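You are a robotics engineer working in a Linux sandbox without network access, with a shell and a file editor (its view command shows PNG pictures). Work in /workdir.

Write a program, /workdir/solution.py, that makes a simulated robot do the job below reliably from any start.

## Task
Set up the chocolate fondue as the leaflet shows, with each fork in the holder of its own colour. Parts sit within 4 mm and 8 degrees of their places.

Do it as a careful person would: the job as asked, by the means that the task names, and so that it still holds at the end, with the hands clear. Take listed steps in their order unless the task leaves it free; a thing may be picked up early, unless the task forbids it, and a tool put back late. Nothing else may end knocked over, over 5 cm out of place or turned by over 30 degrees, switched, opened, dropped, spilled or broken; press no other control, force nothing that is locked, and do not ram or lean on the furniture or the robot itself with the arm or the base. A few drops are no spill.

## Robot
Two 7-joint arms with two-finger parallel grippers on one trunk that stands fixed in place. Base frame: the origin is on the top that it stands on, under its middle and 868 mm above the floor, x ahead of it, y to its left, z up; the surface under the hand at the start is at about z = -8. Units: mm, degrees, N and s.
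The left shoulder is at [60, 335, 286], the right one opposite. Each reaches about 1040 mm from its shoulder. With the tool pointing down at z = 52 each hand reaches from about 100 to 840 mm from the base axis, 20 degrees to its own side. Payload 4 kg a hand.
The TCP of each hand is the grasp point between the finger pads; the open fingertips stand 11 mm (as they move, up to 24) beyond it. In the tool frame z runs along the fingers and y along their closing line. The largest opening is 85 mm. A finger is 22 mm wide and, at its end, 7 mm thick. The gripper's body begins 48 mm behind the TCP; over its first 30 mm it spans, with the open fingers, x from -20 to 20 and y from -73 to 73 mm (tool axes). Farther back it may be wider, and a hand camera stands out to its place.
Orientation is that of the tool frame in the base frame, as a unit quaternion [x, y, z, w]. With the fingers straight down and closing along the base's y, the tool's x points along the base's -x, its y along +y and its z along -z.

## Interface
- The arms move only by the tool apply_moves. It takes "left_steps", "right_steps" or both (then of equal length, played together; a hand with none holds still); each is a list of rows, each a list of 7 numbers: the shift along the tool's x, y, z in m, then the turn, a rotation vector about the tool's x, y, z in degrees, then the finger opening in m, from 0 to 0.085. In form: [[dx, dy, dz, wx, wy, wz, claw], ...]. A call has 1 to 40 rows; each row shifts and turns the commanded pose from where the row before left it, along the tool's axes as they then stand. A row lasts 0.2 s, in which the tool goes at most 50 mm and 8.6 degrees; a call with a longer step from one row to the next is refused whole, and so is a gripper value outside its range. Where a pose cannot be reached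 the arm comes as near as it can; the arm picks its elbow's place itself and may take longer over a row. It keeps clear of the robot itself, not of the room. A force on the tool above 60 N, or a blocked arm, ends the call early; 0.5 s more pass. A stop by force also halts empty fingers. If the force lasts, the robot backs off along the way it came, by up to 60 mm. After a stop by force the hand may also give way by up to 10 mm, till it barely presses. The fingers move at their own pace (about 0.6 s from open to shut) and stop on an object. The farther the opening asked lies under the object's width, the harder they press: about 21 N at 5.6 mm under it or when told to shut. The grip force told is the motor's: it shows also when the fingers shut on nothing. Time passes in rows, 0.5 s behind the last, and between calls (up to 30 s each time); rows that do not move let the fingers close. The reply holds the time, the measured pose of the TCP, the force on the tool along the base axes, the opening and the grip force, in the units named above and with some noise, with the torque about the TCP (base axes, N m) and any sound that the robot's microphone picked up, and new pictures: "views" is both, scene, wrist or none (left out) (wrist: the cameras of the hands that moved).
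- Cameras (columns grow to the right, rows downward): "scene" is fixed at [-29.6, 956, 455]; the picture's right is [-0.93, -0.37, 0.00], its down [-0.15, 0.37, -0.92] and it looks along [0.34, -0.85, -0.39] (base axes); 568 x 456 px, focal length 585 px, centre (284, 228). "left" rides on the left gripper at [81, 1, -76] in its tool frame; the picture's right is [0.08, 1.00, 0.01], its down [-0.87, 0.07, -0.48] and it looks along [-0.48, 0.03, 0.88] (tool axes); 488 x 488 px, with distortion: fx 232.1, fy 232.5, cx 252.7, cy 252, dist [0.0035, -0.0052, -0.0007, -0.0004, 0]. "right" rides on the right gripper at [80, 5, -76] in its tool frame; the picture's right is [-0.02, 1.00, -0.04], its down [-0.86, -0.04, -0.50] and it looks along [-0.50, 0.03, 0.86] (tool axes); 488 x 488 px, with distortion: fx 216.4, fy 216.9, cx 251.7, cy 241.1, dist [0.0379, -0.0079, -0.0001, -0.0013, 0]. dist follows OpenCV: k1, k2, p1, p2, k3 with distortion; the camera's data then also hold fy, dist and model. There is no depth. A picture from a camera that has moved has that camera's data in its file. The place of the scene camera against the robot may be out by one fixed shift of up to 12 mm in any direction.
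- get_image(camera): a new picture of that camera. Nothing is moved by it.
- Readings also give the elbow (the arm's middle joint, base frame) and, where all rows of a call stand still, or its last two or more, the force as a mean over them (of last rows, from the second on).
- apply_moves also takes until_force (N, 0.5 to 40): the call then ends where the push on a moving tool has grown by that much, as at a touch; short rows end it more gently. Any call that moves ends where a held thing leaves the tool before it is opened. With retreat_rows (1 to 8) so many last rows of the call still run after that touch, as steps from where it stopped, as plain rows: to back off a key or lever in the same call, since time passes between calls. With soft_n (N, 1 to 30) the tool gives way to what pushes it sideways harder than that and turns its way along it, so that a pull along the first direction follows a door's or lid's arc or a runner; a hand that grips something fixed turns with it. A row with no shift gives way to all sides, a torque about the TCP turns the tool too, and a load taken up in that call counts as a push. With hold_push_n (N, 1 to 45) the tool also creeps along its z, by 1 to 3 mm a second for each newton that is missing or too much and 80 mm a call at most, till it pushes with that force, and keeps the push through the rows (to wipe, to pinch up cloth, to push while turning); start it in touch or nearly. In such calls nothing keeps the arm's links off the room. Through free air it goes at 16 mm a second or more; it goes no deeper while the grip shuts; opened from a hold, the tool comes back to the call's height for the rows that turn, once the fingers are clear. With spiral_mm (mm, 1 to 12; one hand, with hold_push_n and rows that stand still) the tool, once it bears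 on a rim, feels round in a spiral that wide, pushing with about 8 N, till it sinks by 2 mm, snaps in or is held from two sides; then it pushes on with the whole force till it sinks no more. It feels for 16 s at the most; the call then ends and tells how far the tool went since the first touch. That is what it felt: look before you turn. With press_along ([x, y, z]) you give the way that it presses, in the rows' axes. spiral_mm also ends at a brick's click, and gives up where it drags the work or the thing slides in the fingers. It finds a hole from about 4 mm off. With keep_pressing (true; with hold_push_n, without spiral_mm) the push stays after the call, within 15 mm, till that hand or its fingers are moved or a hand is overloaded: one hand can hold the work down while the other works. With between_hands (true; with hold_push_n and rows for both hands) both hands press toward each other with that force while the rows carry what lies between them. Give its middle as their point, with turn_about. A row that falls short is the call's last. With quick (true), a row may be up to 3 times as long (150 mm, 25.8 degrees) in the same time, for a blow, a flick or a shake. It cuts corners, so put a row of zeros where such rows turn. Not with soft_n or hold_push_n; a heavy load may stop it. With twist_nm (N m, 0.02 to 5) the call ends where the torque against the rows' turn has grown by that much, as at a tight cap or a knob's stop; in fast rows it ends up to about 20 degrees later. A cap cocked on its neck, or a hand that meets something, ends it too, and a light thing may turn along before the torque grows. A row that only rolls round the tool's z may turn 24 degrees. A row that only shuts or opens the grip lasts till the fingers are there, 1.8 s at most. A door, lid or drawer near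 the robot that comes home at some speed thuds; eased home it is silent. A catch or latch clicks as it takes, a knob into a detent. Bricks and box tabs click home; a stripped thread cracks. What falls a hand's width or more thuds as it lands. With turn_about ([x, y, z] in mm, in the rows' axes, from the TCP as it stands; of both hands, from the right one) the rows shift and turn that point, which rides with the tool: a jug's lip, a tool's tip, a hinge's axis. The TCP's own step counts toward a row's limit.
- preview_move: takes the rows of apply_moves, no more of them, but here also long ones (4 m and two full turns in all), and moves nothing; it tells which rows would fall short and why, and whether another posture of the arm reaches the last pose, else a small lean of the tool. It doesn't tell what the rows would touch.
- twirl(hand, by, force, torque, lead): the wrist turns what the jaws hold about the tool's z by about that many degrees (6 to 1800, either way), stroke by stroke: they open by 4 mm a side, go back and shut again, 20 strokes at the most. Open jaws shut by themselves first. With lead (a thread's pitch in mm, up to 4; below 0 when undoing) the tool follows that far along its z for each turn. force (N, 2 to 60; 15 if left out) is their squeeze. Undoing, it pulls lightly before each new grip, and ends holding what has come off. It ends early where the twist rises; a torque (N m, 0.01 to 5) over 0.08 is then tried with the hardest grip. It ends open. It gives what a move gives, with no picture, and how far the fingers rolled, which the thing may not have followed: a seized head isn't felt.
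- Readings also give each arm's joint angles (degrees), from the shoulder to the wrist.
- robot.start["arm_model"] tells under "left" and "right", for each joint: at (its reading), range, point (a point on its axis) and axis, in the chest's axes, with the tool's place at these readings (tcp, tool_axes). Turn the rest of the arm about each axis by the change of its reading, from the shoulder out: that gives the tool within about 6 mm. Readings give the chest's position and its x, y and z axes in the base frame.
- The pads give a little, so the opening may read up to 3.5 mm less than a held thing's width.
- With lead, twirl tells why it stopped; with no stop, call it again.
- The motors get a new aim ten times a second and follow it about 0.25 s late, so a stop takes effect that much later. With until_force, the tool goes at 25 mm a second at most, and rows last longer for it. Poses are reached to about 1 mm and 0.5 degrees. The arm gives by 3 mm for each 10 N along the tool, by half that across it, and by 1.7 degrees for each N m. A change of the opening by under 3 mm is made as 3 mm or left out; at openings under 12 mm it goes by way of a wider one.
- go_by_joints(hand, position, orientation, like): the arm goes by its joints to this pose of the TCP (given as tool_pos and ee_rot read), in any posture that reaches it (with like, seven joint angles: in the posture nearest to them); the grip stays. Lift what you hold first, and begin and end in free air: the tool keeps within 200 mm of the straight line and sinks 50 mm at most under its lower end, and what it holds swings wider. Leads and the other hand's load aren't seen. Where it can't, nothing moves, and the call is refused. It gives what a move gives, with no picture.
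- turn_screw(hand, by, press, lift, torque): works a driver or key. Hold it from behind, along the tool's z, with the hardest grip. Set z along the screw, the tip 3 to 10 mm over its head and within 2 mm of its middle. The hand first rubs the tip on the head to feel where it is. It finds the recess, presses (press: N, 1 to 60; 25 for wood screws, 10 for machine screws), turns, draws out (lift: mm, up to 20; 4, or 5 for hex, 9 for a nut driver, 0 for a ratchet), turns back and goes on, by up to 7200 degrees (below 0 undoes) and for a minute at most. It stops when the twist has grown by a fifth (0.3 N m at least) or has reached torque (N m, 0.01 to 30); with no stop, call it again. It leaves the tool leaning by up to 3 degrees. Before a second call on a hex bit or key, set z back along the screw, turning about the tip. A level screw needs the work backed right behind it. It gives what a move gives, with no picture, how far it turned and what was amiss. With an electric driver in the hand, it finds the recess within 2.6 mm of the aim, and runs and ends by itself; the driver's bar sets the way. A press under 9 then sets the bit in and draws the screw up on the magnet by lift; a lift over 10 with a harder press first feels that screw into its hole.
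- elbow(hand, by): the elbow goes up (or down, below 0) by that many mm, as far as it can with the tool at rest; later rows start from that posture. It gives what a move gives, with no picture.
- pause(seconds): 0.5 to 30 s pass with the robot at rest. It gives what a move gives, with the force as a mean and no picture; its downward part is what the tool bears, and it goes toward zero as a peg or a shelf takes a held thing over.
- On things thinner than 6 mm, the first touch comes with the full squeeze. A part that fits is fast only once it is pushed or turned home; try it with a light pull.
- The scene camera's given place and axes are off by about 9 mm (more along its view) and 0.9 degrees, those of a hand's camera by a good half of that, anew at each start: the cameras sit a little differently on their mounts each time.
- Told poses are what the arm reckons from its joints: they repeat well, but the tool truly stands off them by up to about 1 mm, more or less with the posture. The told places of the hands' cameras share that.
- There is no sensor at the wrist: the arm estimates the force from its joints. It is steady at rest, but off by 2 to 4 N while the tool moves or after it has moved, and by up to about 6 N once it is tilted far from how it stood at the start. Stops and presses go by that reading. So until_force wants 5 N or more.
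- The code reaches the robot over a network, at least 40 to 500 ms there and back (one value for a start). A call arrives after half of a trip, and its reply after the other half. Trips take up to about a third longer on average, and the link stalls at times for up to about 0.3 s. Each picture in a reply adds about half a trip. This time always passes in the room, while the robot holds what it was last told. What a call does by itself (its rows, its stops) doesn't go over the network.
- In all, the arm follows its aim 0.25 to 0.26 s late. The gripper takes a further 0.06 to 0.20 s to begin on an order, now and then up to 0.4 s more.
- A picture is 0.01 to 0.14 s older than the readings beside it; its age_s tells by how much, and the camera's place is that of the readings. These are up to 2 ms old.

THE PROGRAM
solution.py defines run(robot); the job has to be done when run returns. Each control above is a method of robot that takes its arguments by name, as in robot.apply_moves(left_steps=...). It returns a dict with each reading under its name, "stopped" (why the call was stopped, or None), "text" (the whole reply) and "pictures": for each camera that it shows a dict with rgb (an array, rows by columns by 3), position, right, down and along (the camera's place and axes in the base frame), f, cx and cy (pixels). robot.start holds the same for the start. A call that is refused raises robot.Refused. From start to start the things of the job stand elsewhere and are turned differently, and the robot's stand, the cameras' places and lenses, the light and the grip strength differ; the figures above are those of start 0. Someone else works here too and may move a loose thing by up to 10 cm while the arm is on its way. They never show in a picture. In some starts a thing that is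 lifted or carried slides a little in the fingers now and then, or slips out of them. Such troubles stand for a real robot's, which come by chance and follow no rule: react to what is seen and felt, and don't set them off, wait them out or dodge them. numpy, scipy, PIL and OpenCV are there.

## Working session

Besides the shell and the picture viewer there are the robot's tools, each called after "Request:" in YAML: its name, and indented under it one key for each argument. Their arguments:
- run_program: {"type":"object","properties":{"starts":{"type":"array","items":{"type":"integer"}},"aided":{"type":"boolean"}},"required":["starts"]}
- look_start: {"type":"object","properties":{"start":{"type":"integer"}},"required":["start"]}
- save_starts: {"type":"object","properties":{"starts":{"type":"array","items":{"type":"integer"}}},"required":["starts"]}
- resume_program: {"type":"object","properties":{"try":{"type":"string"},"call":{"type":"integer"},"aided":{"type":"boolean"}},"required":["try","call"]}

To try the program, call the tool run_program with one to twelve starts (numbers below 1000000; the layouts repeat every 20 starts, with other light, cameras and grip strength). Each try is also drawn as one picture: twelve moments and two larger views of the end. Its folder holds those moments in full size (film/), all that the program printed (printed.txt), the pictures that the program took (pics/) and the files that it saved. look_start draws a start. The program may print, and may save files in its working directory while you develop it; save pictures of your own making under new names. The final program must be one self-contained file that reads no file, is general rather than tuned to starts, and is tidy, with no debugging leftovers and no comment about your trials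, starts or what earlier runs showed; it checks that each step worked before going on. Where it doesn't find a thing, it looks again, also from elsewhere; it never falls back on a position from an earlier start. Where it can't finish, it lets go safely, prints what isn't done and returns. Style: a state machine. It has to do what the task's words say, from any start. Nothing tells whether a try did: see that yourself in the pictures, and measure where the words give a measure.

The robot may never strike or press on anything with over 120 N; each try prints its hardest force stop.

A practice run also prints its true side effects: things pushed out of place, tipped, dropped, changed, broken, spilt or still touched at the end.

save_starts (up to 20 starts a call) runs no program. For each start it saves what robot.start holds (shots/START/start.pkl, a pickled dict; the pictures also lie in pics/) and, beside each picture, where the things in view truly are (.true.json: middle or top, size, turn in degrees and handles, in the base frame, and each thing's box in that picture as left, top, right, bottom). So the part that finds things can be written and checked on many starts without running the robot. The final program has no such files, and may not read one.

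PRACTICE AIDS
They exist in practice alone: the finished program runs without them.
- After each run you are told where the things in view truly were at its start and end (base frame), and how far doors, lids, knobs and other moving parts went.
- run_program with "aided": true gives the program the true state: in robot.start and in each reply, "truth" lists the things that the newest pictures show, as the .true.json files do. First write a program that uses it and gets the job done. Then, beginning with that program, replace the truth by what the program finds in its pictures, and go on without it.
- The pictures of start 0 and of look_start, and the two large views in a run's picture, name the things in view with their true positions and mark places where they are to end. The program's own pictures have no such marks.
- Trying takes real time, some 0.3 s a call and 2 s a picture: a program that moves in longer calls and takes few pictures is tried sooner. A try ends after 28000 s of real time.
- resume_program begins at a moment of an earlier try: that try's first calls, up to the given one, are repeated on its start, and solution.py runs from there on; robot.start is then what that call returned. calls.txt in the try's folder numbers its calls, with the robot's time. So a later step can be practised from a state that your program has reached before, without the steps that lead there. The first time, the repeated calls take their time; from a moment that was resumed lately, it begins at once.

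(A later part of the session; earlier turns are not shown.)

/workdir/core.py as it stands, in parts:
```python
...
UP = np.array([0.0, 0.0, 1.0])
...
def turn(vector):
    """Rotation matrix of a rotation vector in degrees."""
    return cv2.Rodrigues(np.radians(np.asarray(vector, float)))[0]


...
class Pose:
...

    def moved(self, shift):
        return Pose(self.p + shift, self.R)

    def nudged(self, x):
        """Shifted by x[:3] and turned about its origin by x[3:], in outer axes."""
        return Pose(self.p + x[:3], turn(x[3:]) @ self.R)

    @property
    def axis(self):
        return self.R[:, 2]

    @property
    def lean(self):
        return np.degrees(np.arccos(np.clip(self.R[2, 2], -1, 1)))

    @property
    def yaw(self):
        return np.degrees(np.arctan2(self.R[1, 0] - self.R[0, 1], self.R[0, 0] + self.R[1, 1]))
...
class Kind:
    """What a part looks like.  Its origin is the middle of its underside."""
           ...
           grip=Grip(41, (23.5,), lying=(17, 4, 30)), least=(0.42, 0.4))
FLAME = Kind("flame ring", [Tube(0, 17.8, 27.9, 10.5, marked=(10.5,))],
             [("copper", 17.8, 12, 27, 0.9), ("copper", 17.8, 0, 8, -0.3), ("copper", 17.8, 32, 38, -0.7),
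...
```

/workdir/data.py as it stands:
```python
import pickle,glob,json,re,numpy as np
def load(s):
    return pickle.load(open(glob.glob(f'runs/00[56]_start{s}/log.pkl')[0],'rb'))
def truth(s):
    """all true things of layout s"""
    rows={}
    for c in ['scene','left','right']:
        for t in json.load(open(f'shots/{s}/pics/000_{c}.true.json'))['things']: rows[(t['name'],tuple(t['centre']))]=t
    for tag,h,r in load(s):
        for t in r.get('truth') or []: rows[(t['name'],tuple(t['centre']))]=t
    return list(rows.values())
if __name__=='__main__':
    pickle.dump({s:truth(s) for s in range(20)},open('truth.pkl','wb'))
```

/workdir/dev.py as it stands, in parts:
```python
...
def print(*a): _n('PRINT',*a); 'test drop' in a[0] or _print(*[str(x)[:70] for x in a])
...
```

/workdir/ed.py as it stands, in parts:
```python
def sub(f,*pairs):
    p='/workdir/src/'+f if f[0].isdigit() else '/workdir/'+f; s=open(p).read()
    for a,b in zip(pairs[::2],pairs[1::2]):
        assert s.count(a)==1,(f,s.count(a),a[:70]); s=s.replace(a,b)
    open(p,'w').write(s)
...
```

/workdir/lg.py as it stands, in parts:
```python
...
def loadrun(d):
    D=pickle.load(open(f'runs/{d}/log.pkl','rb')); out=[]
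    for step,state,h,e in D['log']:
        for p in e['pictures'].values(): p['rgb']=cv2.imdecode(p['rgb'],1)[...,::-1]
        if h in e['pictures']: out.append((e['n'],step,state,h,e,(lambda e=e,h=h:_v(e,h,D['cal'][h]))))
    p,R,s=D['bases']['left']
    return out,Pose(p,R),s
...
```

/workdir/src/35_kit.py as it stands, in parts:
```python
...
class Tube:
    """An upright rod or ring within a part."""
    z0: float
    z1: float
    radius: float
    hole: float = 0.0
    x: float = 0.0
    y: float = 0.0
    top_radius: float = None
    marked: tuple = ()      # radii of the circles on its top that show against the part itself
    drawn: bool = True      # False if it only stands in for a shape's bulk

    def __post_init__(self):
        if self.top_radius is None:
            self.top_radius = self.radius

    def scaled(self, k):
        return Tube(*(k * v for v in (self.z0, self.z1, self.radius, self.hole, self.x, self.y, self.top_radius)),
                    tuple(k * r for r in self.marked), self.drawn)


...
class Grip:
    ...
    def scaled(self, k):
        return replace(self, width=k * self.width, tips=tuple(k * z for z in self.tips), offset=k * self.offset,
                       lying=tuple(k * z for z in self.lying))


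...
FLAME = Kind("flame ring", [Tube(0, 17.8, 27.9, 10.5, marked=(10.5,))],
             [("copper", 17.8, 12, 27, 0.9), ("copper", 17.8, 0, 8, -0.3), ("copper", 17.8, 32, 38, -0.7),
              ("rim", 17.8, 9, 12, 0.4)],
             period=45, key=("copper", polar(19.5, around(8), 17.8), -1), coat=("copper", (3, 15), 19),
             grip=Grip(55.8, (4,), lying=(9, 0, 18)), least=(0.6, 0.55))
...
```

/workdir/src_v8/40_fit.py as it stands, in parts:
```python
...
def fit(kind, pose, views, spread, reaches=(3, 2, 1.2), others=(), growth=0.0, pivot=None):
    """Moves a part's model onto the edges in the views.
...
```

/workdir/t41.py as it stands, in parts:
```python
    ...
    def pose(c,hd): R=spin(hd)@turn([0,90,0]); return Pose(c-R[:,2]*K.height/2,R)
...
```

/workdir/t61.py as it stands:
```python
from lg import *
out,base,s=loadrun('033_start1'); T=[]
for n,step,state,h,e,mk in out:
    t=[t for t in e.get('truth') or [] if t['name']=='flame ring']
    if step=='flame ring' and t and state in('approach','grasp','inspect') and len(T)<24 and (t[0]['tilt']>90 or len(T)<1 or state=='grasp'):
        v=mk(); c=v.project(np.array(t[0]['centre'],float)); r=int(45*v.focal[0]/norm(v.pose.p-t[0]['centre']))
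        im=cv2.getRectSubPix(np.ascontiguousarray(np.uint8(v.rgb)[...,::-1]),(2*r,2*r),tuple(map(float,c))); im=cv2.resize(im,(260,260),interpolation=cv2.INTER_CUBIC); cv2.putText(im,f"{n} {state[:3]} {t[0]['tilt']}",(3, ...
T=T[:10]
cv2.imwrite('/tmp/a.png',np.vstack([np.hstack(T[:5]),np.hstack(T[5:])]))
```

```bash
cd /workdir && cat src/40_fit.py src/42_tumbled.py lg.py
```

```text
# ---------------------------------------------------------------- finding and fitting parts

# Hue, its leeway and the least saturation.
PAINTS = {"red": (0, 19, 0.42), "copper": (21, 13, 0.48), "yellow": (52, 16, 0.45),
          "green": (122, 40, 0.25), "blue": (214, 28, 0.25)}


def paint(view, name):
    """For each pixel, how well it matches a paint, from 0 to 1."""
    hue, saturation, _ = cv2.split(cv2.cvtColor(view.colour / 255, cv2.COLOR_RGB2HSV))
    shade = view.grey / np.median(view.grey[view.clear > 0])
    if name == "iron":
        return np.float32(ramp(shade, 0.78, 0.48) * ramp(saturation, 0.5, 0.3))
    if name == "grey":
        return np.float32(ramp(saturation, 0.26, 0.14))
    middle, width, least = PAINTS[name]
    return np.float32(ramp(np.abs(wrap(hue - middle)), width + 2, width - 2)
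                      * ramp(saturation, least - 0.06, least + 0.06) * ramp(shade, 0.15, 0.25))


def contrast_image(view):
    r, g, b = cv2.split(view.colour)
    return cv2.merge([view.grey, r - g, b - g])


def edge_field(image):
    """Edge strength times (cos, sin) of twice the direction across the edge."""
    image = blur(image, 0.7)
    gy, gx = np.gradient(image / (blur(image[..., 0], 4)[..., None] + 20), axis=(0, 1))
    tensor = np.stack([(gx * gx - gy * gy).sum(2), (2 * gx * gy).sum(2)], -1)
    return tensor / ((gx * gx + gy * gy).sum(2)[..., None] + 0.03 ** 2)


def candidates(kind, views, centre, half, count):
    """The likeliest spots for a part that stands upright within a box round `centre`: [(score, point)]."""
    step = 1.5
    reach = step * np.ceil(max(p[3] for p in kind.probes) / step)
    floor = grid(Pose(np.asarray(centre, float)), half[0] + reach, half[1] + reach, step)
    offsets = grid(Pose(np.zeros(3)), reach, reach, step)
    distance, direction = norm(offsets), 2 * np.arctan2(offsets[..., 1], offsets[..., 0])
    paints = {name: [paint(v, name) for v in views] for name in {p[0] for p in kind.probes} - {"rim"}}
    score = 0
    for name, z, inner, outer, weight in kind.probes:
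        points = floor + z * UP
        seen = [v.sample(v.clear, points) > 0.99 for v in views]
        total = np.maximum(np.sum(seen, 0), 3)
        band = (distance >= inner) & (distance <= outer)
        kernel = np.float32(weight * band / band.sum())
        if name == "rim":
            mean = sum(edge_field(v.sample(contrast_image(v), points)) * s[..., None]
                       for v, s in zip(views, seen)) / total[..., None]
            layers = [(mean[..., 0], kernel * np.cos(direction)), (mean[..., 1], kernel * np.sin(direction))]
        else:
            layers = [(sum(v.sample(p, points) * s for v, p, s in zip(views, paints[name], seen)) / total, kernel)]
        score = score + sum(cv2.filter2D(np.float32(layer), -1, np.float32(k)) for layer, k in layers)
    inner = slice(int(reach / step), -int(reach / step))
    score, floor, found = score[inner, inner], floor[inner, inner], []
    for _ in range(count):
        at = np.unravel_index(score.argmax(), score.shape)
        found.append((float(score[at]), floor[at]))
        score[norm(floor - floor[at]) < max(16, 0.6 * kind.radius)] = -1
    return found


def blocked(tubes, points, eye, both_ways):
    """Whether the line of sight to each point runs through the tubes (if both_ways, also behind it)."""
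    ray = eye - points
    rise = np.where(np.abs(ray[:, 2]) < 1e-6, 1e-6, ray[:, 2])
    flat = ray[:, :2]
    hit = np.zeros(len(points), bool)
    for t in tubes:
        ends = np.sort([(t.z0 + 0.2 - points[:, 2]) / rise, (t.z1 - 0.2 - points[:, 2]) / rise], 0)
        enter, leave = np.maximum(ends[0], np.where(both_ways, -9, 0)), np.minimum(ends[1], 1)
        start = points[:, :2] - (t.x, t.y)
        nearest = np.clip(-(start * flat).sum(1) / ((flat * flat).sum(1) + 1e-9), enter, leave)
        near, a, b = (norm(start + s[:, None] * flat) for s in (nearest, enter, leave))
        through_hole = np.maximum(a, b) <= t.hole + 0.2 * (t.hole > 0)
        hit |= (enter < leave) & (near < min(t.radius, t.top_radius) - 0.2) & ~through_hole
    return hit


def outline(tubes, eye):
    """Points and directions of the edges of a part that show from `eye`, in the part's axes."""
    points, directions, marked = [], [], []
    for t in (t for t in tubes if t.drawn):
        middle = np.array([t.x, t.y, 0])
        circles = {(t.z0, t.radius), (t.z0, t.hole)} | {(t.z1, r) for r in (t.top_radius, t.hole, *t.marked)}
        for z, r in sorted(c for c in circles if c[1] > 2):
            a = around(int(np.clip(1.8 * r, 12, 64)))
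            points.append(middle + polar(r, a, z))
            directions.append(polar(1, a + 90))
            marked.append(np.full(len(a), z == t.z1 and r in t.marked))
        bearing = np.degrees(np.arctan2(eye[1] - t.y, eye[0] - t.x))
        away = np.hypot(eye[0] - t.x, eye[1] - t.y)
        share = (np.arange(int((t.z1 - t.z0) / 3)) + 0.5) * 3 / (t.z1 - t.z0)
        for side in (-1, 1) if away > 1.3 * t.radius else ():
            a = bearing + side * np.degrees(np.arccos(t.radius / away))
            low, high = polar(t.radius, a, t.z0), polar(t.top_radius, a, t.z1)
            points.append(middle + low + share[:, None] * (high - low))
            directions.append(np.tile(unit(high - low), (len(share), 1)))
            marked.append(np.zeros(len(share), bool))
    points, directions, marked = map(np.concatenate, (points, directions, marked))
    shown = ~blocked(tubes, points, eye, ~marked)
    return points[shown], directions[shown]


def find_edges(view, points, directions, reach):
    """Looks across each model edge for the picture's edge, up to `reach` mm away.

    An edge must be plain on one side, which those of the granite's speckles are not.
    Returns the normals of the planes through the camera and the edges, and which edges were found.
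    """
    pixels = view.project(points)
    along = unit(view.project(points + 0.1 * directions) - pixels)
    across = along[:, ::-1] * (1, -1)
    span = np.maximum(reach * view.focal[0] / norm(points - view.pose.p), 1.2)[:, None]
    offsets = span * np.linspace(-1, 1, 17)
    line = pixels[:, None] + offsets[..., None] * across[:, None]
    image = contrast_image(view)
    ahead, behind = (sum(lookup(image, line + (side * across + k * along)[:, None]) for k in (-1, 0, 1)) / 3
                     for side in (0.8, -0.8))
    strength = norm(ahead - behind) / ((ahead + behind)[..., 0].mean(1, keepdims=True) / 2 + 20)
    flanks = np.array([[lookup(view.grey, line + (side * across + k * along)[:, None]) for k in np.linspace(-3, 3, 5)]
                       for side in (1.8, -1.8)])
    plain = (flanks.std(1) < 0.1 * (flanks.mean(1) + 20)).any(0)
    crest = (strength[:, 1:-1] >= strength[:, :-2]) & (strength[:, 1:-1] >= strength[:, 2:]) & plain[:, 1:-1]
    best = 1 + (crest * strength[:, 1:-1] * np.hanning(23)[4:-4]).argmax(1)
    row = np.arange(len(points))
    found = crest[row, best - 1] & (strength[row, best] > 0.05)
    shift = offsets[row, best] + span[:, 0] / 8 * peak(*(strength[row, best + k] for k in (-1, 0, 1)))
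    rays = view.rays(pixels + np.where(found, shift, 0)[:, None] * across) @ view.pose.R.T
    return unit(np.cross(rays, directions)), found


def visible_outline(kind, pose, view, others):
    points, directions = outline(kind.tubes, pose.inverse()(view.pose.p))
    points, directions = pose(points), directions @ pose.R.T
    shown = view.sample(view.clear, points) > 0.99
    shown &= norm(np.cross(unit(points - view.pose.p), directions)) > 0.2
    for other in others:
        into = other.pose.inverse()
        shown &= ~blocked(other.kind.tubes, into(points), into(view.pose.p), False)
    return points[shown], directions[shown]


@dataclass
class Fit:
    pose: Pose
    support: float = 0.0    # share of the model's edges that the pictures show
    count: int = 0          # number of the model's edge points that were in view
    growth: float = 1.0
    lead: float = 1.0       # by how much it beats the fit of the part turned end for end


def fit(kind, pose, views, spread, reaches=(3, 2, 1.2), others=(), growth=0.0, pivot=None):
    """Moves a part's model onto the edges in the views.

    `spread` is how far the pose may be off: (x, y, z, about x, about y, about z), in the axes of
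    `pivot`, or else in the part's own.
    """
    pivot, result, drift = pivot or pose, Fit(pose), np.zeros(7)
    on_pivot = pivot.inverse() @ pose
    prior = np.diag(1 / np.maximum([*spread[:3], *np.radians(spread[3:]), growth], 1e-5))
    for reach in reaches:
        rows, errors, scales, count = [], [], [], 0
        for view in views:
            points, directions = visible_outline(kind.scaled(result.growth), result.pose, view, others)
            count += len(points)
            if len(points):
                normals, found = find_edges(view, points, directions, reach)
                points, normals = points[found], normals[found]
                arm = points - pivot(drift[:3])
                rows.append(np.c_[normals @ pivot.R, np.cross(arm, normals) @ pivot.R, (arm * normals).sum(1)])
                errors.append(((points - view.pose.p) * normals).sum(1))
                scales.append(0.2 + 0.3 * norm(points - view.pose.p) / view.focal[0])
        if not count:
            return Fit(pose)
        rows, errors, scales = map(np.concatenate, (rows, errors, scales))
        x = np.zeros(7)
        for loose in np.geomspace(max(reach / 0.5, 1), 1, 6):
            weight = 0.5 / scales / np.sqrt(1 + ((errors + rows @ x) / (scales * loose)) ** 2)
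            x = np.linalg.lstsq(np.vstack([rows * weight[:, None], prior]),
                                -np.concatenate([errors * weight, prior @ drift]), rcond=None)[0]
        drift += x
        support = (np.abs(errors + rows @ x) < 1.6 * scales).sum() / count
        change = Pose(drift[:3].copy(), turn(np.degrees(drift[3:6])))
        result = Fit(pivot @ change @ on_pivot, support, count, 1 + drift[6])
    return result


def paint_at(views, name, points, unseen=0.5):
    """How well the views show a paint at each of the points."""
    seen = [v.sample(v.clear, points) > 0.99 for v in views]
    return (sum(v.sample(paint(v, name), points) * s for v, s in zip(views, seen)) + 0.01 * unseen) / (sum(seen) + 0.01)


def turned_to_key(kind, pose, views):
    """The pose, turned about its axis till the part's eyes, dots or handle lie where they are seen."""
    name, points, share = kind.key
    yaws = np.arange(0, kind.period, 1.0)
    score = np.sign(share) * paint_at(views, name, np.array([pose(points @ spin(y).T) for y in yaws])).mean(1)
    top = np.clip(score - 0.5 * (score.max() + np.median(score)), 0, None)
    top *= np.abs(wrap(yaws - yaws[score.argmax()], kind.period)) < 20
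    phase = np.angle((top * np.exp(2j * np.pi * yaws / kind.period)).sum())
    return pose @ Pose(np.zeros(3), spin(phase * kind.period / (2 * np.pi)))


def settle(kind, point, views, others=()):
    """The best fit of a part near a candidate spot: upright if that fits well, else leaning."""
    pose = Pose(point)
    if kind.period:
        pose = turned_to_key(kind, pose, views)
    best = fit(kind, pose, views, (3, 3, 1, 1, 1, 2), (3, 2, 1.2), others)
    top = Pose(kind.height * UP)
    leans = [np.zeros(3)] + [polar(0.7 * kind.may_lean, a) for a in around(6) if kind.may_lean > 3]
    for lean in leans:
        if best.support > 0.75 and lean.any():
            break
        start = (pose @ top).nudged(np.r_[0, 0, 0, lean]) @ top.inverse()
        tried = fit(kind, start, views, (8, 8, 5, 12, 12, 2), (6, 4, 2.5, 1.5, 1.2), others)
        if tried.support > best.support + 0.03:
            best = tried
    return replace(best, pose=turned_to_key(kind, best.pose, views)) if kind.period not in (0, 120) else best


def convincing(kind, found, views):
    """Whether a fit shows that the part is really there.  Where the edges are clear, a sheen may hide some paint."""
    if kind.key:
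        name, points, share = kind.key
        if paint_at(views, name, found.pose(points), unseen=1).mean() < share * (0.4 if found.support > 0.78 else 1):
            return False
    return found.support >= kind.least[1]
# ---------------------------------------------------------------- parts that have fallen

def smoothness(view):
    """One where the picture is plain or shows a straight edge, zero on the granite's speckles."""
    return np.float32(ramp(cv2.cornerMinEigenVal(np.log(blur(view.grey, 0.7) + 12), 4), 0.003, 0.0006))


class Likeness:
    """Rates many guesses at once of where a part's middle is and which way its axis points."""
    POINTS = 40

    def __init__(self, kind, views, known, terrain):
        self.kind, self.views, self.known, self.terrain = kind, views, known, terrain
        cloud = np.concatenate([thing.surface(2) for thing in known])
        self.clear = [v.clear_of(cloud) for v in views]
        middle = kind.height / 2 * UP
        tubes = [t for t in kind.tubes if not (t.x or t.y)]
        outlines = [outline(tubes, middle + polar(300, a)[[1, 2, 0]]) for a in range(5, 180, 10)]
        picks = [np.linspace(0, len(points) - 1, self.POINTS).astype(int) for points, _ in outlines]
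        self.outlines = np.array([[p[k] - middle, p[k] + d[k] - middle] for (p, d), k in zip(outlines, picks)])
        self.probes = [(name, polar((inner + outer) / 2, around(6 if outer > 6 else 1), z) - middle, weight)
                       for name, z, inner, outer, weight in kind.probes if name != "rim"]
        self.edges = [blur(edge_field(contrast_image(v)), 1) * clear[..., None] for v, clear in zip(views, self.clear)]
        self.paints = {name: [blur(paint(v, name) * (smoothness(v) if name in ("iron", "grey") else 1), 1) * clear
                              for v, clear in zip(views, self.clear)] for name, _, _ in [kind.coat, *self.probes]}

    def coat_at(self, points):
        return sum(v.sample(image, points) for v, image in zip(self.views, self.paints[self.kind.coat[0]]))

    def out_of_rest(self, middles, axes):
        """How far the part's axis would reach into the ground, or one half of it would hang in the air."""
        points = np.array([middles + share * self.kind.height * axes for share in (-0.5, -0.25, 0, 0.25, 0.5)])
        sunk = self.terrain.ground[Terrain.cells(points)] - points[..., 2]
        aloft = points[..., 2] - self.terrain.maps[-1][Terrain.cells(points)] - self.kind.radius
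        return sunk.max(0).clip(0) + np.maximum(aloft[:3].min(0), aloft[2:].min(0)).clip(0)

    def __call__(self, middles, axes):
        total, seen = 0, 0
        for k, view in enumerate(self.views):
            toward = unit(view.pose.p - middles)
            side = unit(np.cross(axes, toward))
            facing = np.stack([np.cross(side, axes), side, axes], 1)
            aspect = np.degrees(np.arccos(0.999 * (toward * axes).sum(1))).astype(int) // 10
            pixels = view.project(middles[:, None, None] + self.outlines[aspect] @ facing[:, None])
            x, y = np.moveaxis(unit(pixels[:, 1] - pixels[:, 0]), -1, 0)
            edges = lookup(self.edges[k], pixels[:, 0])
            total += 2 * (edges[..., 0] * (y * y - x * x) - edges[..., 1] * 2 * x * y).mean(1)
            for name, points, weight in self.probes:
                total += weight * view.sample(self.paints[name][k], middles[:, None] + points @ facing).mean(1)
            seen += lookup(view.clear + self.clear[k], pixels[:, 0]).mean(1) / 2
        return total / np.maximum(seen, 3) - 0.03 * self.out_of_rest(middles, axes)


def fallen_poses(likeness, space, count=8):
    """Likely poses, in any posture, of a part that shows its paint at some of the points of `space`."""
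    dice, kind = np.random.default_rng(0), likeness.kind
    _, z, radius = kind.coat
    evidence = np.float64(likeness.coat_at(space)) ** 4 + 1e-9
    tries = 40000
    axes = unit(dice.normal(size=(tries, 3)))
    middles = (space[dice.choice(len(space), tries, p=evidence / evidence.sum())]
               - (dice.uniform(*z, (tries, 1)) - kind.height / 2) * axes
               + radius * unit(np.cross(axes, dice.normal(size=(tries, 3)))))
    scores = np.concatenate([likeness(middles[k:k + 4000], axes[k:k + 4000]) for k in range(0, tries, 4000)])
    reach = max(kind.height / 2, kind.tubes[0].radius)
    for keep, step in zip(np.geomspace(4000, 300, 40).astype(int), np.geomspace(5, 0.5, 40)):
        best = np.argsort(-scores)[:keep]
        middles, axes, scores = middles[best], axes[best], scores[best]
        turned = unit(axes + dice.normal(0, step / reach, (keep, 3)))
        shifted = (middles + dice.normal(0, 0.4 * step, (keep, 3)) + dice.normal(0, step, (keep, 1)) * axes
                   + dice.uniform(-0.5, 0.5, (keep, 1)) * kind.height * (turned - axes))
        new = likeness(shifted, turned)
        better = new > scores
        middles[better], axes[better], scores[better] = shifted[better], turned[better], new[better]
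    found = []
    while len(found) < count and scores.max() > 0:
        k = scores.argmax()
        found.append(Pose(middles[k] - kind.height / 2 * axes[k], pointing(axes[k])))
        scores[norm(middles - middles[k]) + reach * norm(axes - axes[k]) < 12] = 0
    return found


def fit_fallen(likeness, space):
    """The likeliest fit of a part in any posture."""
    kind, views, known = likeness.kind, likeness.views, likeness.known
    guesses, rated = fallen_poses(likeness, space), [(0.0, Fit(Pose(np.zeros(3))))]
    for pose in guesses + [guess @ Pose(kind.height * UP, turn([0, 180, 0])) for guess in guesses]:
        if kind.grip.lying or pose.lean < 90:
            pose = fit(kind, pose, views, (4, 4, 4, 6, 6, 0), (4, 2.5), known).pose
            pose = turned_to_key(kind, pose, views) if kind.period > 90 else Pose(pose.p, pointing(pose.axis))
            found = fit(kind, pose, views, (4, 4, 4, 6, 6, 2), others=known)
            middle, axis = found.pose([kind.height / 2 * UP]), found.pose.axis[None]
            if found.count > 60 and likeness.out_of_rest(middle, axis)[0] < 5:
                rated.append((found.support + likeness(middle, axis)[0] / 3, found))
    top, best = max(rated, key=first)
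    reversed_ratings = [rating for rating, found in rated if found.pose.axis @ best.pose.axis < -0.5]
    return replace(best, lead=top - max(reversed_ratings, default=0))
from off import *
def loadrun(d):
    D=pickle.load(open(f'runs/{d}/log.pkl','rb')); out=[]
    for step,state,h,e in D['log']:
        for p in e['pictures'].values(): p['rgb']=cv2.imdecode(p['rgb'],1)[...,::-1]
        if h in e['pictures']: out.append((e['n'],step,state,h,e,(lambda e=e,h=h:_v(e,h,D['cal'][h]))))
    p,R,s=D['bases']['left']
    return out,Pose(p,R),s
def _v(e,h,c):
    v=mkview(e,h); v.adjust(*c); return v
```

```bash
cd /workdir && python3 t61.py && cat exp9.py dev.py off.py && ls runs | tail -30
```

```text
# drop parts late on their way or over their seats; the pot also early
_carry0=Fondue.carry
def _carry(self):
    rng=_ST['rng']
    if self.step.name not in _ST['drops']:
        out=_carry0(self)
        if self.step.name=='pot' and not self.step.tries: self.target=self.target@Pose(np.zeros(3),spin(rng.choice([-7.5,7.5]))); _n('FAKE TURN')
        return out
    _ST['drops'].remove(self.step.name); arm=self.arm
    goal = self.plan.place.moved((self.step.entry + 32) * UP+polar(rng.uniform(0,12),rng.uniform(0,360))) @ self.in_hand.inverse()
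    if self.step.name in _ST['drops']:
        poses=sweep([arm.stance]+self.way(self.terrain(), arm.stance, arm.stance_at(goal), Item(self.step.kind, self.in_hand)))[:37]
        k=int(rng.integers(0,int(.5*len(poses))+1)); rows=arm.rows(poses[:k+3])
        for r in list(rows.values())[0][k:]: r[6]=min(arm.gap+14,85)/1000
        self.link.call('apply_moves',**rows,views='none'); _n('DROP',self.step.name,k,len(poses))
    else:
        self.bring(goal); arm.set_fingers(arm.gap+14); _n('DROP',self.step.name,'over seat')
    raise Trouble('test drop')
Fondue.carry=_carry
_run=run
def run(robot):
    rng=_ST['rng']=np.random.default_rng(int(np.sum(robot.start['pictures']['scene']['rgb'][:50])))
    _ST['drops']=['pot','pot']+[str(x) for x in rng.permutation(['burner cup','fuel tub','flame ring','pot ring'])[:1]]; _ST['most']=14; _run(robot)
# ======================= DEV TAIL =======================
import pickle as _pk, time as _tm, traceback as _tb
_LOG=[]; _TXT=[]; _ST={'state':'', 'step':'','quiet':0}
def _f(v,d=1): return '['+' '.join(f'{x:.{d}f}' for x in np.ravel(v))+']'
def _n(*a): _TXT.append(' '.join(str(x) for x in a))
def _ps(p): return f'{_f(p.p)} lean {p.lean:.1f} yaw {p.yaw:.1f}'
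_NM=lambda st:{'burner cup':'cup','fuel tub':'fuel','pot':'chocolate pot'}.get(st,st.replace('fork','dip').rstrip(' 123'))
_print=print
def print(*a): _n('PRINT',*a); 'test drop' in a[0] or _print(*[str(x)[:70] for x in a])
_ask=Link.ask
def _logged(self,control,**a):
    r=_ask(self,control,**a); h=a.get('hand') or ('left' if 'left_steps' in a else 'right'); _ST['n']=_ST.get('n',0)+1
    if control=='preview_move':
        if 'fall short' in r['text']: _n('  preview',r['text'][:170])
        return r
    e={k:v for k,v in r.items() if k!='pictures'}; e['pictures']={}; e['n']=_ST['n']
    for c,p in (r.get('pictures') or {}).items():
        if c==h or c=='scene': e['pictures'][c]=dict(p)
    job=_ST['job']; e['in_hand']=job.in_hand and (job.in_hand.p,job.in_hand.R)
    _LOG.append((_ST['step'],_ST['state'],h,e))
    if _ST['state'] not in('find_base','measure_base','survey','search') or r['stopped'] or 'out of reach' in r['text']:
        R=Rotation.from_quat(r[h+'_ee_rot']).as_matrix()
        _n(f"  #{_ST['n']} {h[0]} {control[:2]} {len(a.get(h+'_steps',[]))}",*[k[:5] for k in a if k not in(h+'_steps','views','hand','position','like','orientation')],'p',_f(r[h+'_tool_pos']),'a',_f(angles(R,-150)),'F',_f(r[h+'_contact_force']),'gap',r[h+'_finger_gap'],'j',_f(r[h+'_joint angles'],0),'STOP '+str(r['stopped'])[:90] if r['stopped'] else '', 'PIC' if e['pictures'] else '')
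        known=('t:','left_','right_','chest','left joints','right joints','head pan')
        for l in r['text'].split('\n'):
            if l.strip() and not l.startswith(known) and l.strip()!=str(r['stopped']): _n('     TEXT',l[:200])
        nm=_NM(_ST['step'])
        if e['pictures']:
            for t in r.get('truth') or []:
                if nm and nm in t['name'] and 'centre' in t and (nm!='leg' or norm(np.array(t['centre'][:2])-r[h+'_tool_pos'][:2])<35): _n('     TRUE',t['name'],t['centre'],'z',t.get('foot_top_z'),'tilt',t.get('tilt'),'yaw',t.get('yaw'))
    return r
Link.ask=_logged
def _wrap(name):
    f=getattr(Fondue,name)
    def g(self,*a,**k):
        _ST['state']=name; _ST['step']=getattr(getattr(self,'step',None),'name',''); _n('==',_ST['step'],name,f"t={self.link.reply['t']}")
        out=f(self,*a,**k)
        if name=='measure_base':
            b=self.bases.get(self.arm.name); b and _n('  base',_ps(b.pose),round(b.size,4),_f(self.arm.mounting,2))
        if name in('survey',):
            for i in self.loose: _n('  loose',i.kind.name,_ps(i.pose))
        if name=='choose' and out==self.approach: P=self.plan; _n('  plan' if self.direct else '  plan REST',self.step.name,P.arm.name,_f(angles((P.item.pose@P.held).R,-150),0),'held',_f(angles(P.held.R),0),'open',round(P.opening),'cost',round(P.cost,1),'place',_ps(P.place))
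        if name in('seat',) and self.in_hand: _n('  part rel target',_ps(self.target.inverse()@self.arm.tool@self.in_hand))
        return out
    g.__name__=name; setattr(Fondue,name,g)
for _name in 'shove find_base measure_base survey search choose approach grasp lift carry seat centre rest release verify recover audit finish'.split():
    if hasattr(Fondue,_name): _wrap(_name)
_fit=fit
def fit(kind,pose,views,*a,**k):
    r=_fit(kind,pose,views,*a,**k)
    if 0: _n(f'   fit {kind.name} v{len(views)} sup {r.support:.2f} n {r.count} ok {int(convincing(kind,r,views))} d',_f(r.pose.p-pose.p),'rot',_f(rotvec(r.pose.R@pose.R.T)),'->',_ps(r.pose))
    return r
_conf=Fondue.confirm
def _c(self,item,views,*a):
    r=_conf(self,item,views,*a); f=_fit(item.kind,r or item.pose,views,(1,1,.5,.3,.3,.5),others=[t for t in self.things() if t is not item])
    if r is False or a or _ST['state'] not in('verify',): _n(f'   confirm {item.kind.name} v{len(views)} sup {f.support:.2f} n {f.count}',r and ('d '+_f(r.p-item.pose.p)+' -> '+_ps(r)+' mid '+_f(r(item.kind.height/2*UP)))); return r
Fondue.confirm=_c
_hold=Fondue.check_hold
def _h(self,view,*x):
    a,g=self.in_hand,self.grasped; _hold(self,view,*x); f=_fit(self.step.kind,view.tool@self.in_hand,[view],(.1,)*6,(1.2,))
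    _n(f'   hold sup {f.support:.2f} n {f.count}','SLID' if g is not self.grasped else '','d',_f(self.in_hand.p-g.p),'rot',_f(rotvec(self.in_hand.R@g.R.T)),'->',_ps(view.tool@self.in_hand))
Fondue.check_hold=_h
_insp=Fondue.inspect
def _i(self,item):
    st=_ST['state']; _ST['state']='inspect'; _n('   INSPECT',item.kind.name,'mid',_f(item.middle),'lean',round(item.pose.lean)); n=len(self.loose); _insp(self,item); _ST['state']=st
    _n('   INSPECTED',len(self.loose)==n and (_f(self.loose[-1].middle),round(float(self.loose[-1].pose.lean),1),'VAGUE'*int(self.loose[-1].vague),_f(self.loose[-1].pose.axis,2)))
Fondue.inspect=_i
_ff=Fondue.find_fallen
def _g(self,kind,*a):
    r=_ff(self,kind,*a); _n('   fallen',kind.name,f'{r.support:.2f} lead {r.lead:.3f} @{_f(r.pose(kind.height/2*UP),1)} lean {r.pose.lean:.1f} {_f(r.pose.axis,2)}'); return r
Fondue.find_fallen=_g
_fs=Fondue.find_standing
def _k(self,kind,*a):
    r=_fs(self,kind,*a); r and _n('   standing',kind.name,f'{r.support:.2f}',_ps(r.pose)); return r
Fondue.find_standing=_k
_seen=Base.seen_in
def _s(self,view,*a,**k):
    r=_seen(self,view,*a,**k); _n('   base seen',None if r is None else (_f(r.p-self.pose.p,2),round(float(r.yaw-self.pose.yaw),2))); return r
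Base.seen_in=_s
def run(robot):
    job=_ST['job']=Fondue(robot); job.MOST_SETBACKS=_ST.get('most',10)
    try: job.run()
    except Exception: _n(_tb.format_exc()); _print(_tb.format_exc()[-600:])
    finally:
        open('log.txt','w').write('\n'.join(_TXT)+'\n')
        for *_,e in _LOG:
            for p in e['pictures'].values(): p['rgb']=cv2.imencode('.jpg',np.ascontiguousarray(np.uint8(p['rgb'])[...,::-1]),[cv2.IMWRITE_JPEG_QUALITY,98,cv2.IMWRITE_JPEG_SAMPLING_FACTOR,cv2.IMWRITE_JPEG_SAMPLING_FACTOR_444])[1]
        _pk.dump(dict(log=_LOG,cal={h:(a.mounting,a.white) for h,a in job.arms.items()},bases={h:(b.pose.p,b.pose.R,b.size) for h,b in job.bases.items()}),open('log.pkl','wb'))
"""offline helpers"""
from core import *
import pickle
from data import load
from mont import mont
TRUTH=pickle.load(open('truth.pkl','rb'))
def mkview(r,h): return View(r['pictures'][h],Pose(np.array(r[h+'_tool_pos'],float),Rotation.from_quat(r[h+'_ee_rot']).as_matrix()),r[h+'_finger_gap'])
def views(s,h,tags): return [mkview(r,h) for t,c,r in load(s) if c==h and t in tags]
def tr(s,name): return [t for t in TRUTH[s%20] if name in t['name']]
def u8(a): return np.clip(a,0,255).astype(np.uint8)
import os
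CAL=pickle.load(open('cal.pkl','rb')) if os.path.exists('cal.pkl') else {}
def cviews(s,h,tags):
    m,own,sl,w=CAL[s,h]; V=views(s,h,tags)
    for i,v in enumerate(V): v.adjust(m+(own[i] if tags==['cal'] else 0),w)
    return V
def potc(t): return np.array(t['centre'],float)-polar(28.5*t['size'][1]/106,t['yaw'])
def draw(v,kind,pose,half=None,out=320,others=()):
    P,_=visible_outline(kind,pose,v,others); c=v.project(pose(np.array([0,0,kind.height/2])))
    uv=v.project(P) if len(P) else c[None]
    half=half or max(np.abs(uv-c).max()*1.25,20); k=out/2/half
    M=np.array([[k,0,out/2-c[0]*k],[0,k,out/2-c[1]*k]]); im=cv2.warpAffine(u8(v.colour),M,(out,out),flags=cv2.INTER_CUBIC)
    for q in (uv-c)*k+out/2: cv2.circle(im,(int(round(q[0])),int(round(q[1]))),1,(0,255,0),-1)
    return im
BASES=pickle.load(open('base.pkl','rb'))
030_start154
030_start157
031_start163
031_start164
031_start165
031_start166
031_start167
031_start168
031_start169
031_start170
031_start171
031_start172
031_start173
031_start174
032_start0
032_start10
032_start15
032_start18
032_start19
032_start2
032_start5
032_start7
033_start1
033_start12
033_start16
033_start19
033_start3
033_start4
033_start6
033_start8
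```

View /tmp/a.png

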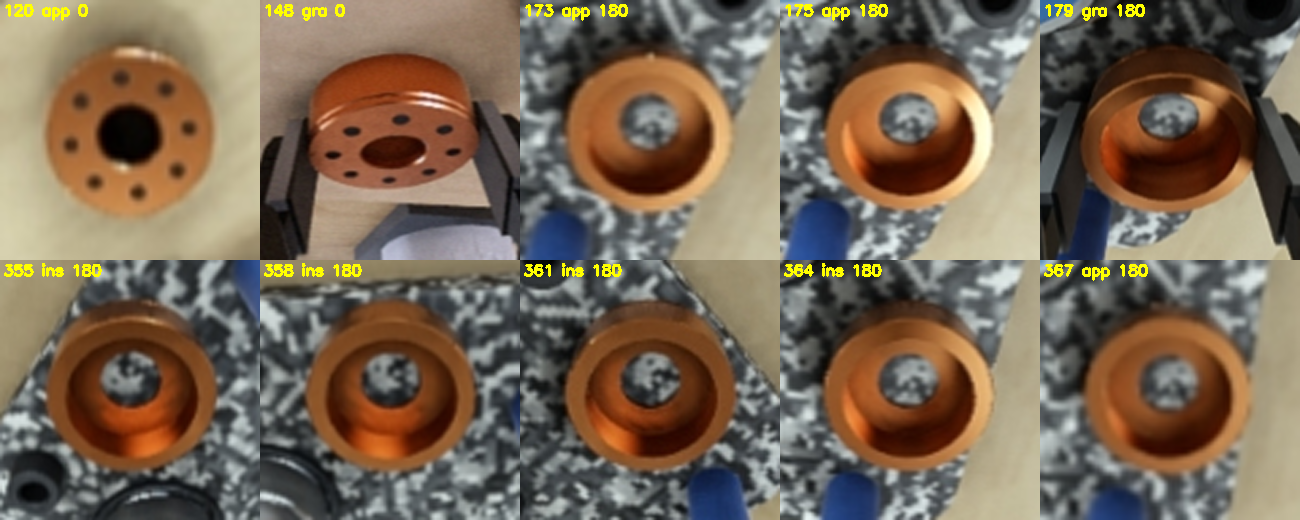

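```bash
cd /workdir && cp -r src src_v9 && cat ed.py && python3 - <<'E'
from ed import *
sub('35_kit.py','''    drawn: bool = True      # False if it only stands in for a shape's bulk
''','''    drawn: bool = True      # False if it only stands in for a shape's bulk
    skirt: bool = False     # whether its hole, seen from below, shows against the part itself
''','tuple(k * r for r in self.marked), self.drawn)','tuple(k * r for r in self.marked), self.drawn, self.skirt)')
sub('40_fit.py','marked.append(np.full(len(a), z == t.z1 and r in t.marked))','marked.append(np.full(len(a), r in t.marked if z == t.z1 else t.skirt and r == t.hole))')
E
./build.sh dev.py; cat > t62.py <<'E'
from lg import *
out,base,s=loadrun('033_start1')
V=[mk() for n,step,state,h,e,mk in out if n in(355,358,361,364)]
t=[t for n,step,state,h,e,mk in out if n==355 for t in e['truth'] if t['name']=='flame ring'][0]
print(t,s)
p=Pose(np.array(t['centre'],float)+9*UP,turn([0,180,0]))
for d in (9,10,11,12,13,14,15):
  row=[]
  for r in (20.6,21,21.4,21.8,22.2):
    k=replace(FLAME,tubes=[Tube(0,d,27.9,r,skirt=True),Tube(d,17.8,27.9,10.5,marked=(10.5,))]).scaled(s)
    f=fit(k,p,V,(3,3,1,1,1,2)); row.append(f'{f.support:.2f}')
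  print(d,row,f.pose.p)
E
python3 t62.py; cat t35.py
```

```text
def sub(f,*pairs):
    p='/workdir/src/'+f if f[0].isdigit() else '/workdir/'+f; s=open(p).read()
    for a,b in zip(pairs[::2],pairs[1::2]):
        assert s.count(a)==1,(f,s.count(a),a[:70]); s=s.replace(a,b)
    open(p,'w').write(s)
def between(f,a,b,new):
    p='/workdir/src/'+f; s=open(p).read(); i=s.index(a); j=s.index(b,i) if b else len(s)
    open(p,'w').write(s[:i]+new+s[j:])
{'name': 'flame ring', 'centre': [330.0, 12.0, 29.0], 'size': [55.0, 55.0, 18.0], 'yaw': 99.0, 'tilt': 180, 'foot_top_z': [19.0, 38.0]} 0.9839108118516671
9 ['0.66', '0.80', '0.84', '0.84', '0.80'] [329.49894612  11.43745323  37.30771807]
10 ['0.66', '0.79', '0.85', '0.85', '0.80'] [329.50690826  11.44544241  37.272207  ]
11 ['0.67', '0.79', '0.84', '0.86', '0.80'] [329.49739652  11.45472365  37.2746185 ]
12 ['0.65', '0.79', '0.85', '0.87', '0.82'] [329.50574426  11.46002279  37.29130486]
13 ['0.67', '0.78', '0.86', '0.86', '0.82'] [329.520658    11.43435108  37.26853105]
14 ['0.70', '0.81', '0.86', '0.86', '0.83'] [329.51718976  11.45622426  37.25680288]
15 ['0.71', '0.80', '0.87', '0.87', '0.82'] [329.50479094  11.44688715  37.26272202]
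"""replay the surveys: found parts vs truth"""
from lg import *
from t20 import mkjob
import glob,sys,core
NM={'burner cup':'burner cup','fuel tub':'fuel paste tub','flame ring':'flame ring','leg':'iron leg','pot ring':'pot ring','pot':'chocolate pot',**{c+' fork':c+' dipping fork' for c in COLOURS}}
for d in sorted(glob.glob('runs/'+sys.argv[2]+'*'))[int(sys.argv[1])::2]:
    if not os.path.exists(d+'/log.pkl'): continue
    L,b,s=loadrun(d[5:]); T=sum((e.get('truth',[]) for n,step,state,h,e,mk in L if state=='survey'),[]); job,_,_=mkjob(0,b,s); o=[]
    job.take_over=lambda arm:setattr(job,'arm',arm)
    for hh in('left','right'):
        V=[mk() for n,step,state,h,e,mk in L if state=='survey' and h==hh]; job.look_from=lambda t:V.pop(0); job.scan(hh,0)
    for it in job.loose:
        e=min((it.middle-t['centre'] for t in T if t['name']==NM[it.kind.name]),key=norm)
        if abs(e[2])>3 or abs(norm(e[:2])-{'pot':26.5,'pot ring':8.7}.get(it.kind.name,0))>2.5: o.append(f'{it.kind.name}{e.round()}')
    if o or job.missing(): print(d[5:],o,[k.name for k in job.missing()])
```

```bash
cd /workdir && cat > t63.py <<'E'
from lg import *
import glob,sys
NEW=replace(FLAME,tubes=[Tube(0,12,27.9,21.6,skirt=True),Tube(12,17.8,27.9,10.5,marked=(10.5,))])
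for d in sorted(glob.glob('runs/03[023]_*')+glob.glob('runs/02[89]_*'))[int(sys.argv[1])::3]:
    if not os.path.exists(d+'/log.pkl'): continue
    L,b,s=loadrun(d[5:]); o=[]
    groups={}
    for n,step,state,h,e,mk in L:
        t=[t for t in e.get('truth') or [] if t['name']=='flame ring']
        if t and (state=='survey' or (step=='flame ring' and state in('approach','inspect','search','verify','grasp'))) and t[0]['tilt'] in (0,1,2,180):
            groups.setdefault((state,h,tuple(t[0]['centre']),t[0]['tilt']),[]).append(mk)
    for (state,h,c,tilt),M in list(groups.items())[:9]:
        V=[m() for m in M[:6]]; c=np.array(c,float)
        up=Pose(c-9*s*UP); dn=Pose(c+9*s*UP,turn([0,180,0]))
        F=[fit(k.scaled(s),p,V,(3,3,1,1,1,2)) for k,p in((FLAME,up),(NEW,up),(NEW,dn))]
        if F[0].count>60: o.append(f"{state[:3]}{'F' if tilt>90 else ''}:"+'/'.join(f'{100*f.support:.0f}' for f in F))
    print(d[5:],*o,flush=True)
E
for i in 0 1 2; do python3 t63.py $i > /tmp/o$i.txt 2>&1 & done; wait; cat /tmp/o[012].txt; nproc
```

```text
028_start0
028_start16
028_start6
029_start14
030_start149 sur:89/91/74 app:85/90/70 gra:84/79/70 ver:82/81/66
030_start157 sur:87/87/73 app:92/97/78 gra:95/89/69 ver:86/87/73
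032_start15 sur:90/89/76 app:79/82/71 gra:80/81/63 ver:83/77/67
032_start2 sur:89/90/75 app:89/88/68 ver:83/82/63
033_start1 sur:91/92/75 app:85/96/75 app:90/86/70 sea:90/92/74 app:88/86/73 seaF:70/65/83 appF:70/68/83
033_start19 sur:86/89/72 app:89/93/80 gra:91/89/74 ver:88/96/81
033_start6 sur:85/90/72 app:82/86/68 gra:88/81/74 ins:89/86/70 app:94/89/73 ver:80/80/61
028_start10
028_start2
028_start7
029_start6
030_start153 sur:91/90/77 app:86/87/73 ver:82/82/68
032_start0 sur:91/88/73 app:83/88/78 gra:82/84/59 sea:92/91/73 app:84/86/76 gra:83/84/59 ver:88/81/70
032_start18 sur:89/89/78 app:87/88/72 gra:90/91/65 ver:88/86/75
032_start5 sur:90/90/72 app:89/89/71 ver:87/88/69
033_start12 sur:90/90/79 app:89/91/73 ver:81/74/65
033_start3 sur:89/88/73 app:80/87/81 gra:85/84/71 ver:88/96/74
033_start8 sur:92/90/73 app:84/89/77 gra:78/81/62 ver:81/88/69
028_start14
028_start4
029_start0
029_start7
030_start154 sur:89/90/76 app:85/83/75 gra:89/85/80 ver:86/83/70
032_start10 sur:84/85/72 app:84/82/75 gra:87/87/78 ver:82/84/65
032_start19 sur:87/90/72 app:90/92/82 gra:94/90/76 ver:85/91/79
032_start7 sur:91/91/75 app:78/81/78 gra:82/78/77 ver:75/76/75
033_start16 sur:88/89/72 app:87/87/73 gra:85/87/72 ver:85/85/73
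033_start4 sur:88/89/74 app:92/90/74 gra:91/87/72 ver:87/87/72
2
```

```bash
cd /workdir && python3 - <<'E'
from ed import *
sub('35_kit.py','FLAME = Kind("flame ring", [Tube(0, 17.8, 27.9, 10.5, marked=(10.5,))],','FLAME = Kind("flame ring", [Tube(0, 12, 27.9, 21.6, skirt=True), Tube(12, 17.8, 27.9, 10.5, marked=(10.5,))],',
'''    @property
    def height(self):
        return max(t.z1''','''    def end_for_end(self, pose):
        return pose @ Pose(self.height * UP, turn([0, 180, 0]))

    @property
    def height(self):
        return max(t.z1''')
sub('40_fit.py','''upright if that fits well, else leaning."""''','''upright if that fits well, else leaning or with its skirt up."""''',
'''            best = tried
    return replace(best''','''            best = tried
    if kind.tubes[0].skirt:
        tried = fit(kind, kind.end_for_end(best.pose), views, (3, 3, 1, 1, 1, 2), others=others)
        if tried.support > best.support + 0.05:
            best = tried
    return replace(best''')
sub('42_tumbled.py','[guess @ Pose(kind.height * UP, turn([0, 180, 0])) for guess in guesses]','[kind.end_for_end(guess) for guess in guesses]')
E
./build.sh dev.py; awk 'length>120' core.py; grep -n "DROP\|== flame" runs/033_start1/log.txt | head -20; sed -n 148,176p runs/033_start1/calls.txt | cut -c1-100
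```

```text
150:== flame ring approach t=279.4
170:== flame ring search t=311.0
176:== flame ring choose t=331.2
178:== flame ring approach t=331.2
190:== flame ring grasp t=343.1
197:== flame ring lift t=348.8
204:DROP flame ring over seat
206:== flame ring recover t=358.8
209:== flame ring search t=363.1
215:== flame ring choose t=396.1
217:== flame ring approach t=396.1
230:== flame ring grasp t=408.9
237:== flame ring lift t=415.9
242:== flame ring carry t=418.9
248:== flame ring seat t=424.3
362:== flame ring recover t=550.1
364:== flame ring carry t=551.9
370:== flame ring seat t=555.4
484:== flame ring recover t=680.9
486:== flame ring rest t=682.7
148 348.8 s apply_moves
149 351.1 s apply_moves
150 351.9 s apply_moves
151 357.6 s apply_moves
152 358.8 s apply_moves
153 360.0 s apply_moves
154 363.1 s apply_moves
155 368.0 s apply_moves
156 368.9 s go_by_joints
157 372.0 s go_by_joints
158 376.6 s go_by_joints
159 379.6 s apply_moves
160 380.4 s apply_moves
161 382.8 s apply_moves
162 383.6 s apply_moves
163 386.0 s apply_moves
164 386.7 s apply_moves
165 389.1 s apply_moves
166 389.8 s apply_moves
167 392.2 s apply_moves
168 392.9 s apply_moves
169 395.3 s apply_moves
170 396.1 s apply_moves
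171 400.4 s preview_move
172 402.9 s apply_moves
173 403.7 s apply_moves
174 408.1 s apply_moves
175 408.9 s apply_moves
176 410.2 s apply_moves
```

Request:
resume_program:
  try: "033_start1"
  call: 154
  aided: true

```text
start 1: the program ran to its end; ended at 1943 s after 669 calls; force stops 0; side effects: none; picture: runs/034_start1/film.png
truly, at the start (base frame, mm): burner cup middle [207.0, 242.0, 15.0], turned 83.0 degrees; fuel paste tub middle [203.0, 497.0, 13.0], turned 36.0 degrees; flame ring middle [191.0, 373.0, 11.0], turned 109.0 degrees; iron leg middle [261.0, 229.0, 51.0], turned -85.0 degrees; iron leg middle [314.0, 234.0, 51.0], turned -143.0 degrees; iron leg middle [366.0, 220.0, 51.0], turned -175.0 degrees; pot ring middle [312.0, 370.0, 18.0], turned 128.0 degrees; chocolate pot middle [345.0, -201.0, 35.0], turned -21.0 degrees; green dipping fork middle [237.0, -138.0, 77.0], turned -85.0 degrees; red dipping fork middle [242.0, -196.0, 77.0], turned 99.0 degrees; blue dipping fork middle [248.0, -254.0, 77.0], turned -85.0 degrees; yellow dipping fork middle [253.0, -312.0, 77.0], turned -85.0 degrees; leaflet middle [569.0, 93.0, 123.0], turned -83.0 degrees; granite base middle [272.0, 60.0, 30.0], turned -85.0 degrees; fondue board middle [291.0, 62.0, 16.0], turned -85.0 degrees; citrus press lever middle [595.0, 642.0, 317.0], turned to -0.0 degrees (shut 0.0, open 65.0)
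truly, at the end (base frame, mm): flame ring middle [271.0, 61.0, 54.0], turned -79.0 degrees; iron leg middle [238.0, 109.0, 68.0], turned -64.0 degrees; iron leg middle [332.0, 66.0, 68.0], turned -138.0 degrees; iron leg middle [247.0, 6.0, 68.0], turned 56.0 degrees; pot ring middle [282.0, 60.0, 109.0], turned -85.0 degrees; chocolate pot middle [275.0, 35.0, 131.0], turned -85.0 degrees; green dipping fork middle [240.0, -52.0, 95.0], turned -5.0 degrees; red dipping fork middle [299.0, 169.0, 95.0], turned -120.0 degrees; blue dipping fork middle [318.0, -43.0, 95.0], turned -125.0 degrees; yellow dipping fork middle [221.0, 165.0, 95.0], turned 128.0 degrees; juice glass middle [185.0, 665.0, 31.0], turned 95.0 degrees; orange half middle [293.0, 746.0, 20.0], turned 95.0 degrees
truly, parts that move: citrus press lever turns from 0 (shut) to 65 (open) degrees: -0 at the start, -0 to -0 on the way, -0 at the end; nutcracker lever turns from 0 (shut) to 62 (open) degrees: -0 at the start, -0 to -0 on the way, -0 at the end; oat flaker crank turns from 0 (shut) to 360 (open) degrees: 0 at the start, 0 to 0 on the way, 0 at the end; nut mill crank turns from 0 (shut) to 360 (open) degrees: 0 at the start, 0 to 0 on the way, 0 at the end
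The burner cup may have moved.
flame ring: it slipped out of the fingers
The fondue is set up.
```

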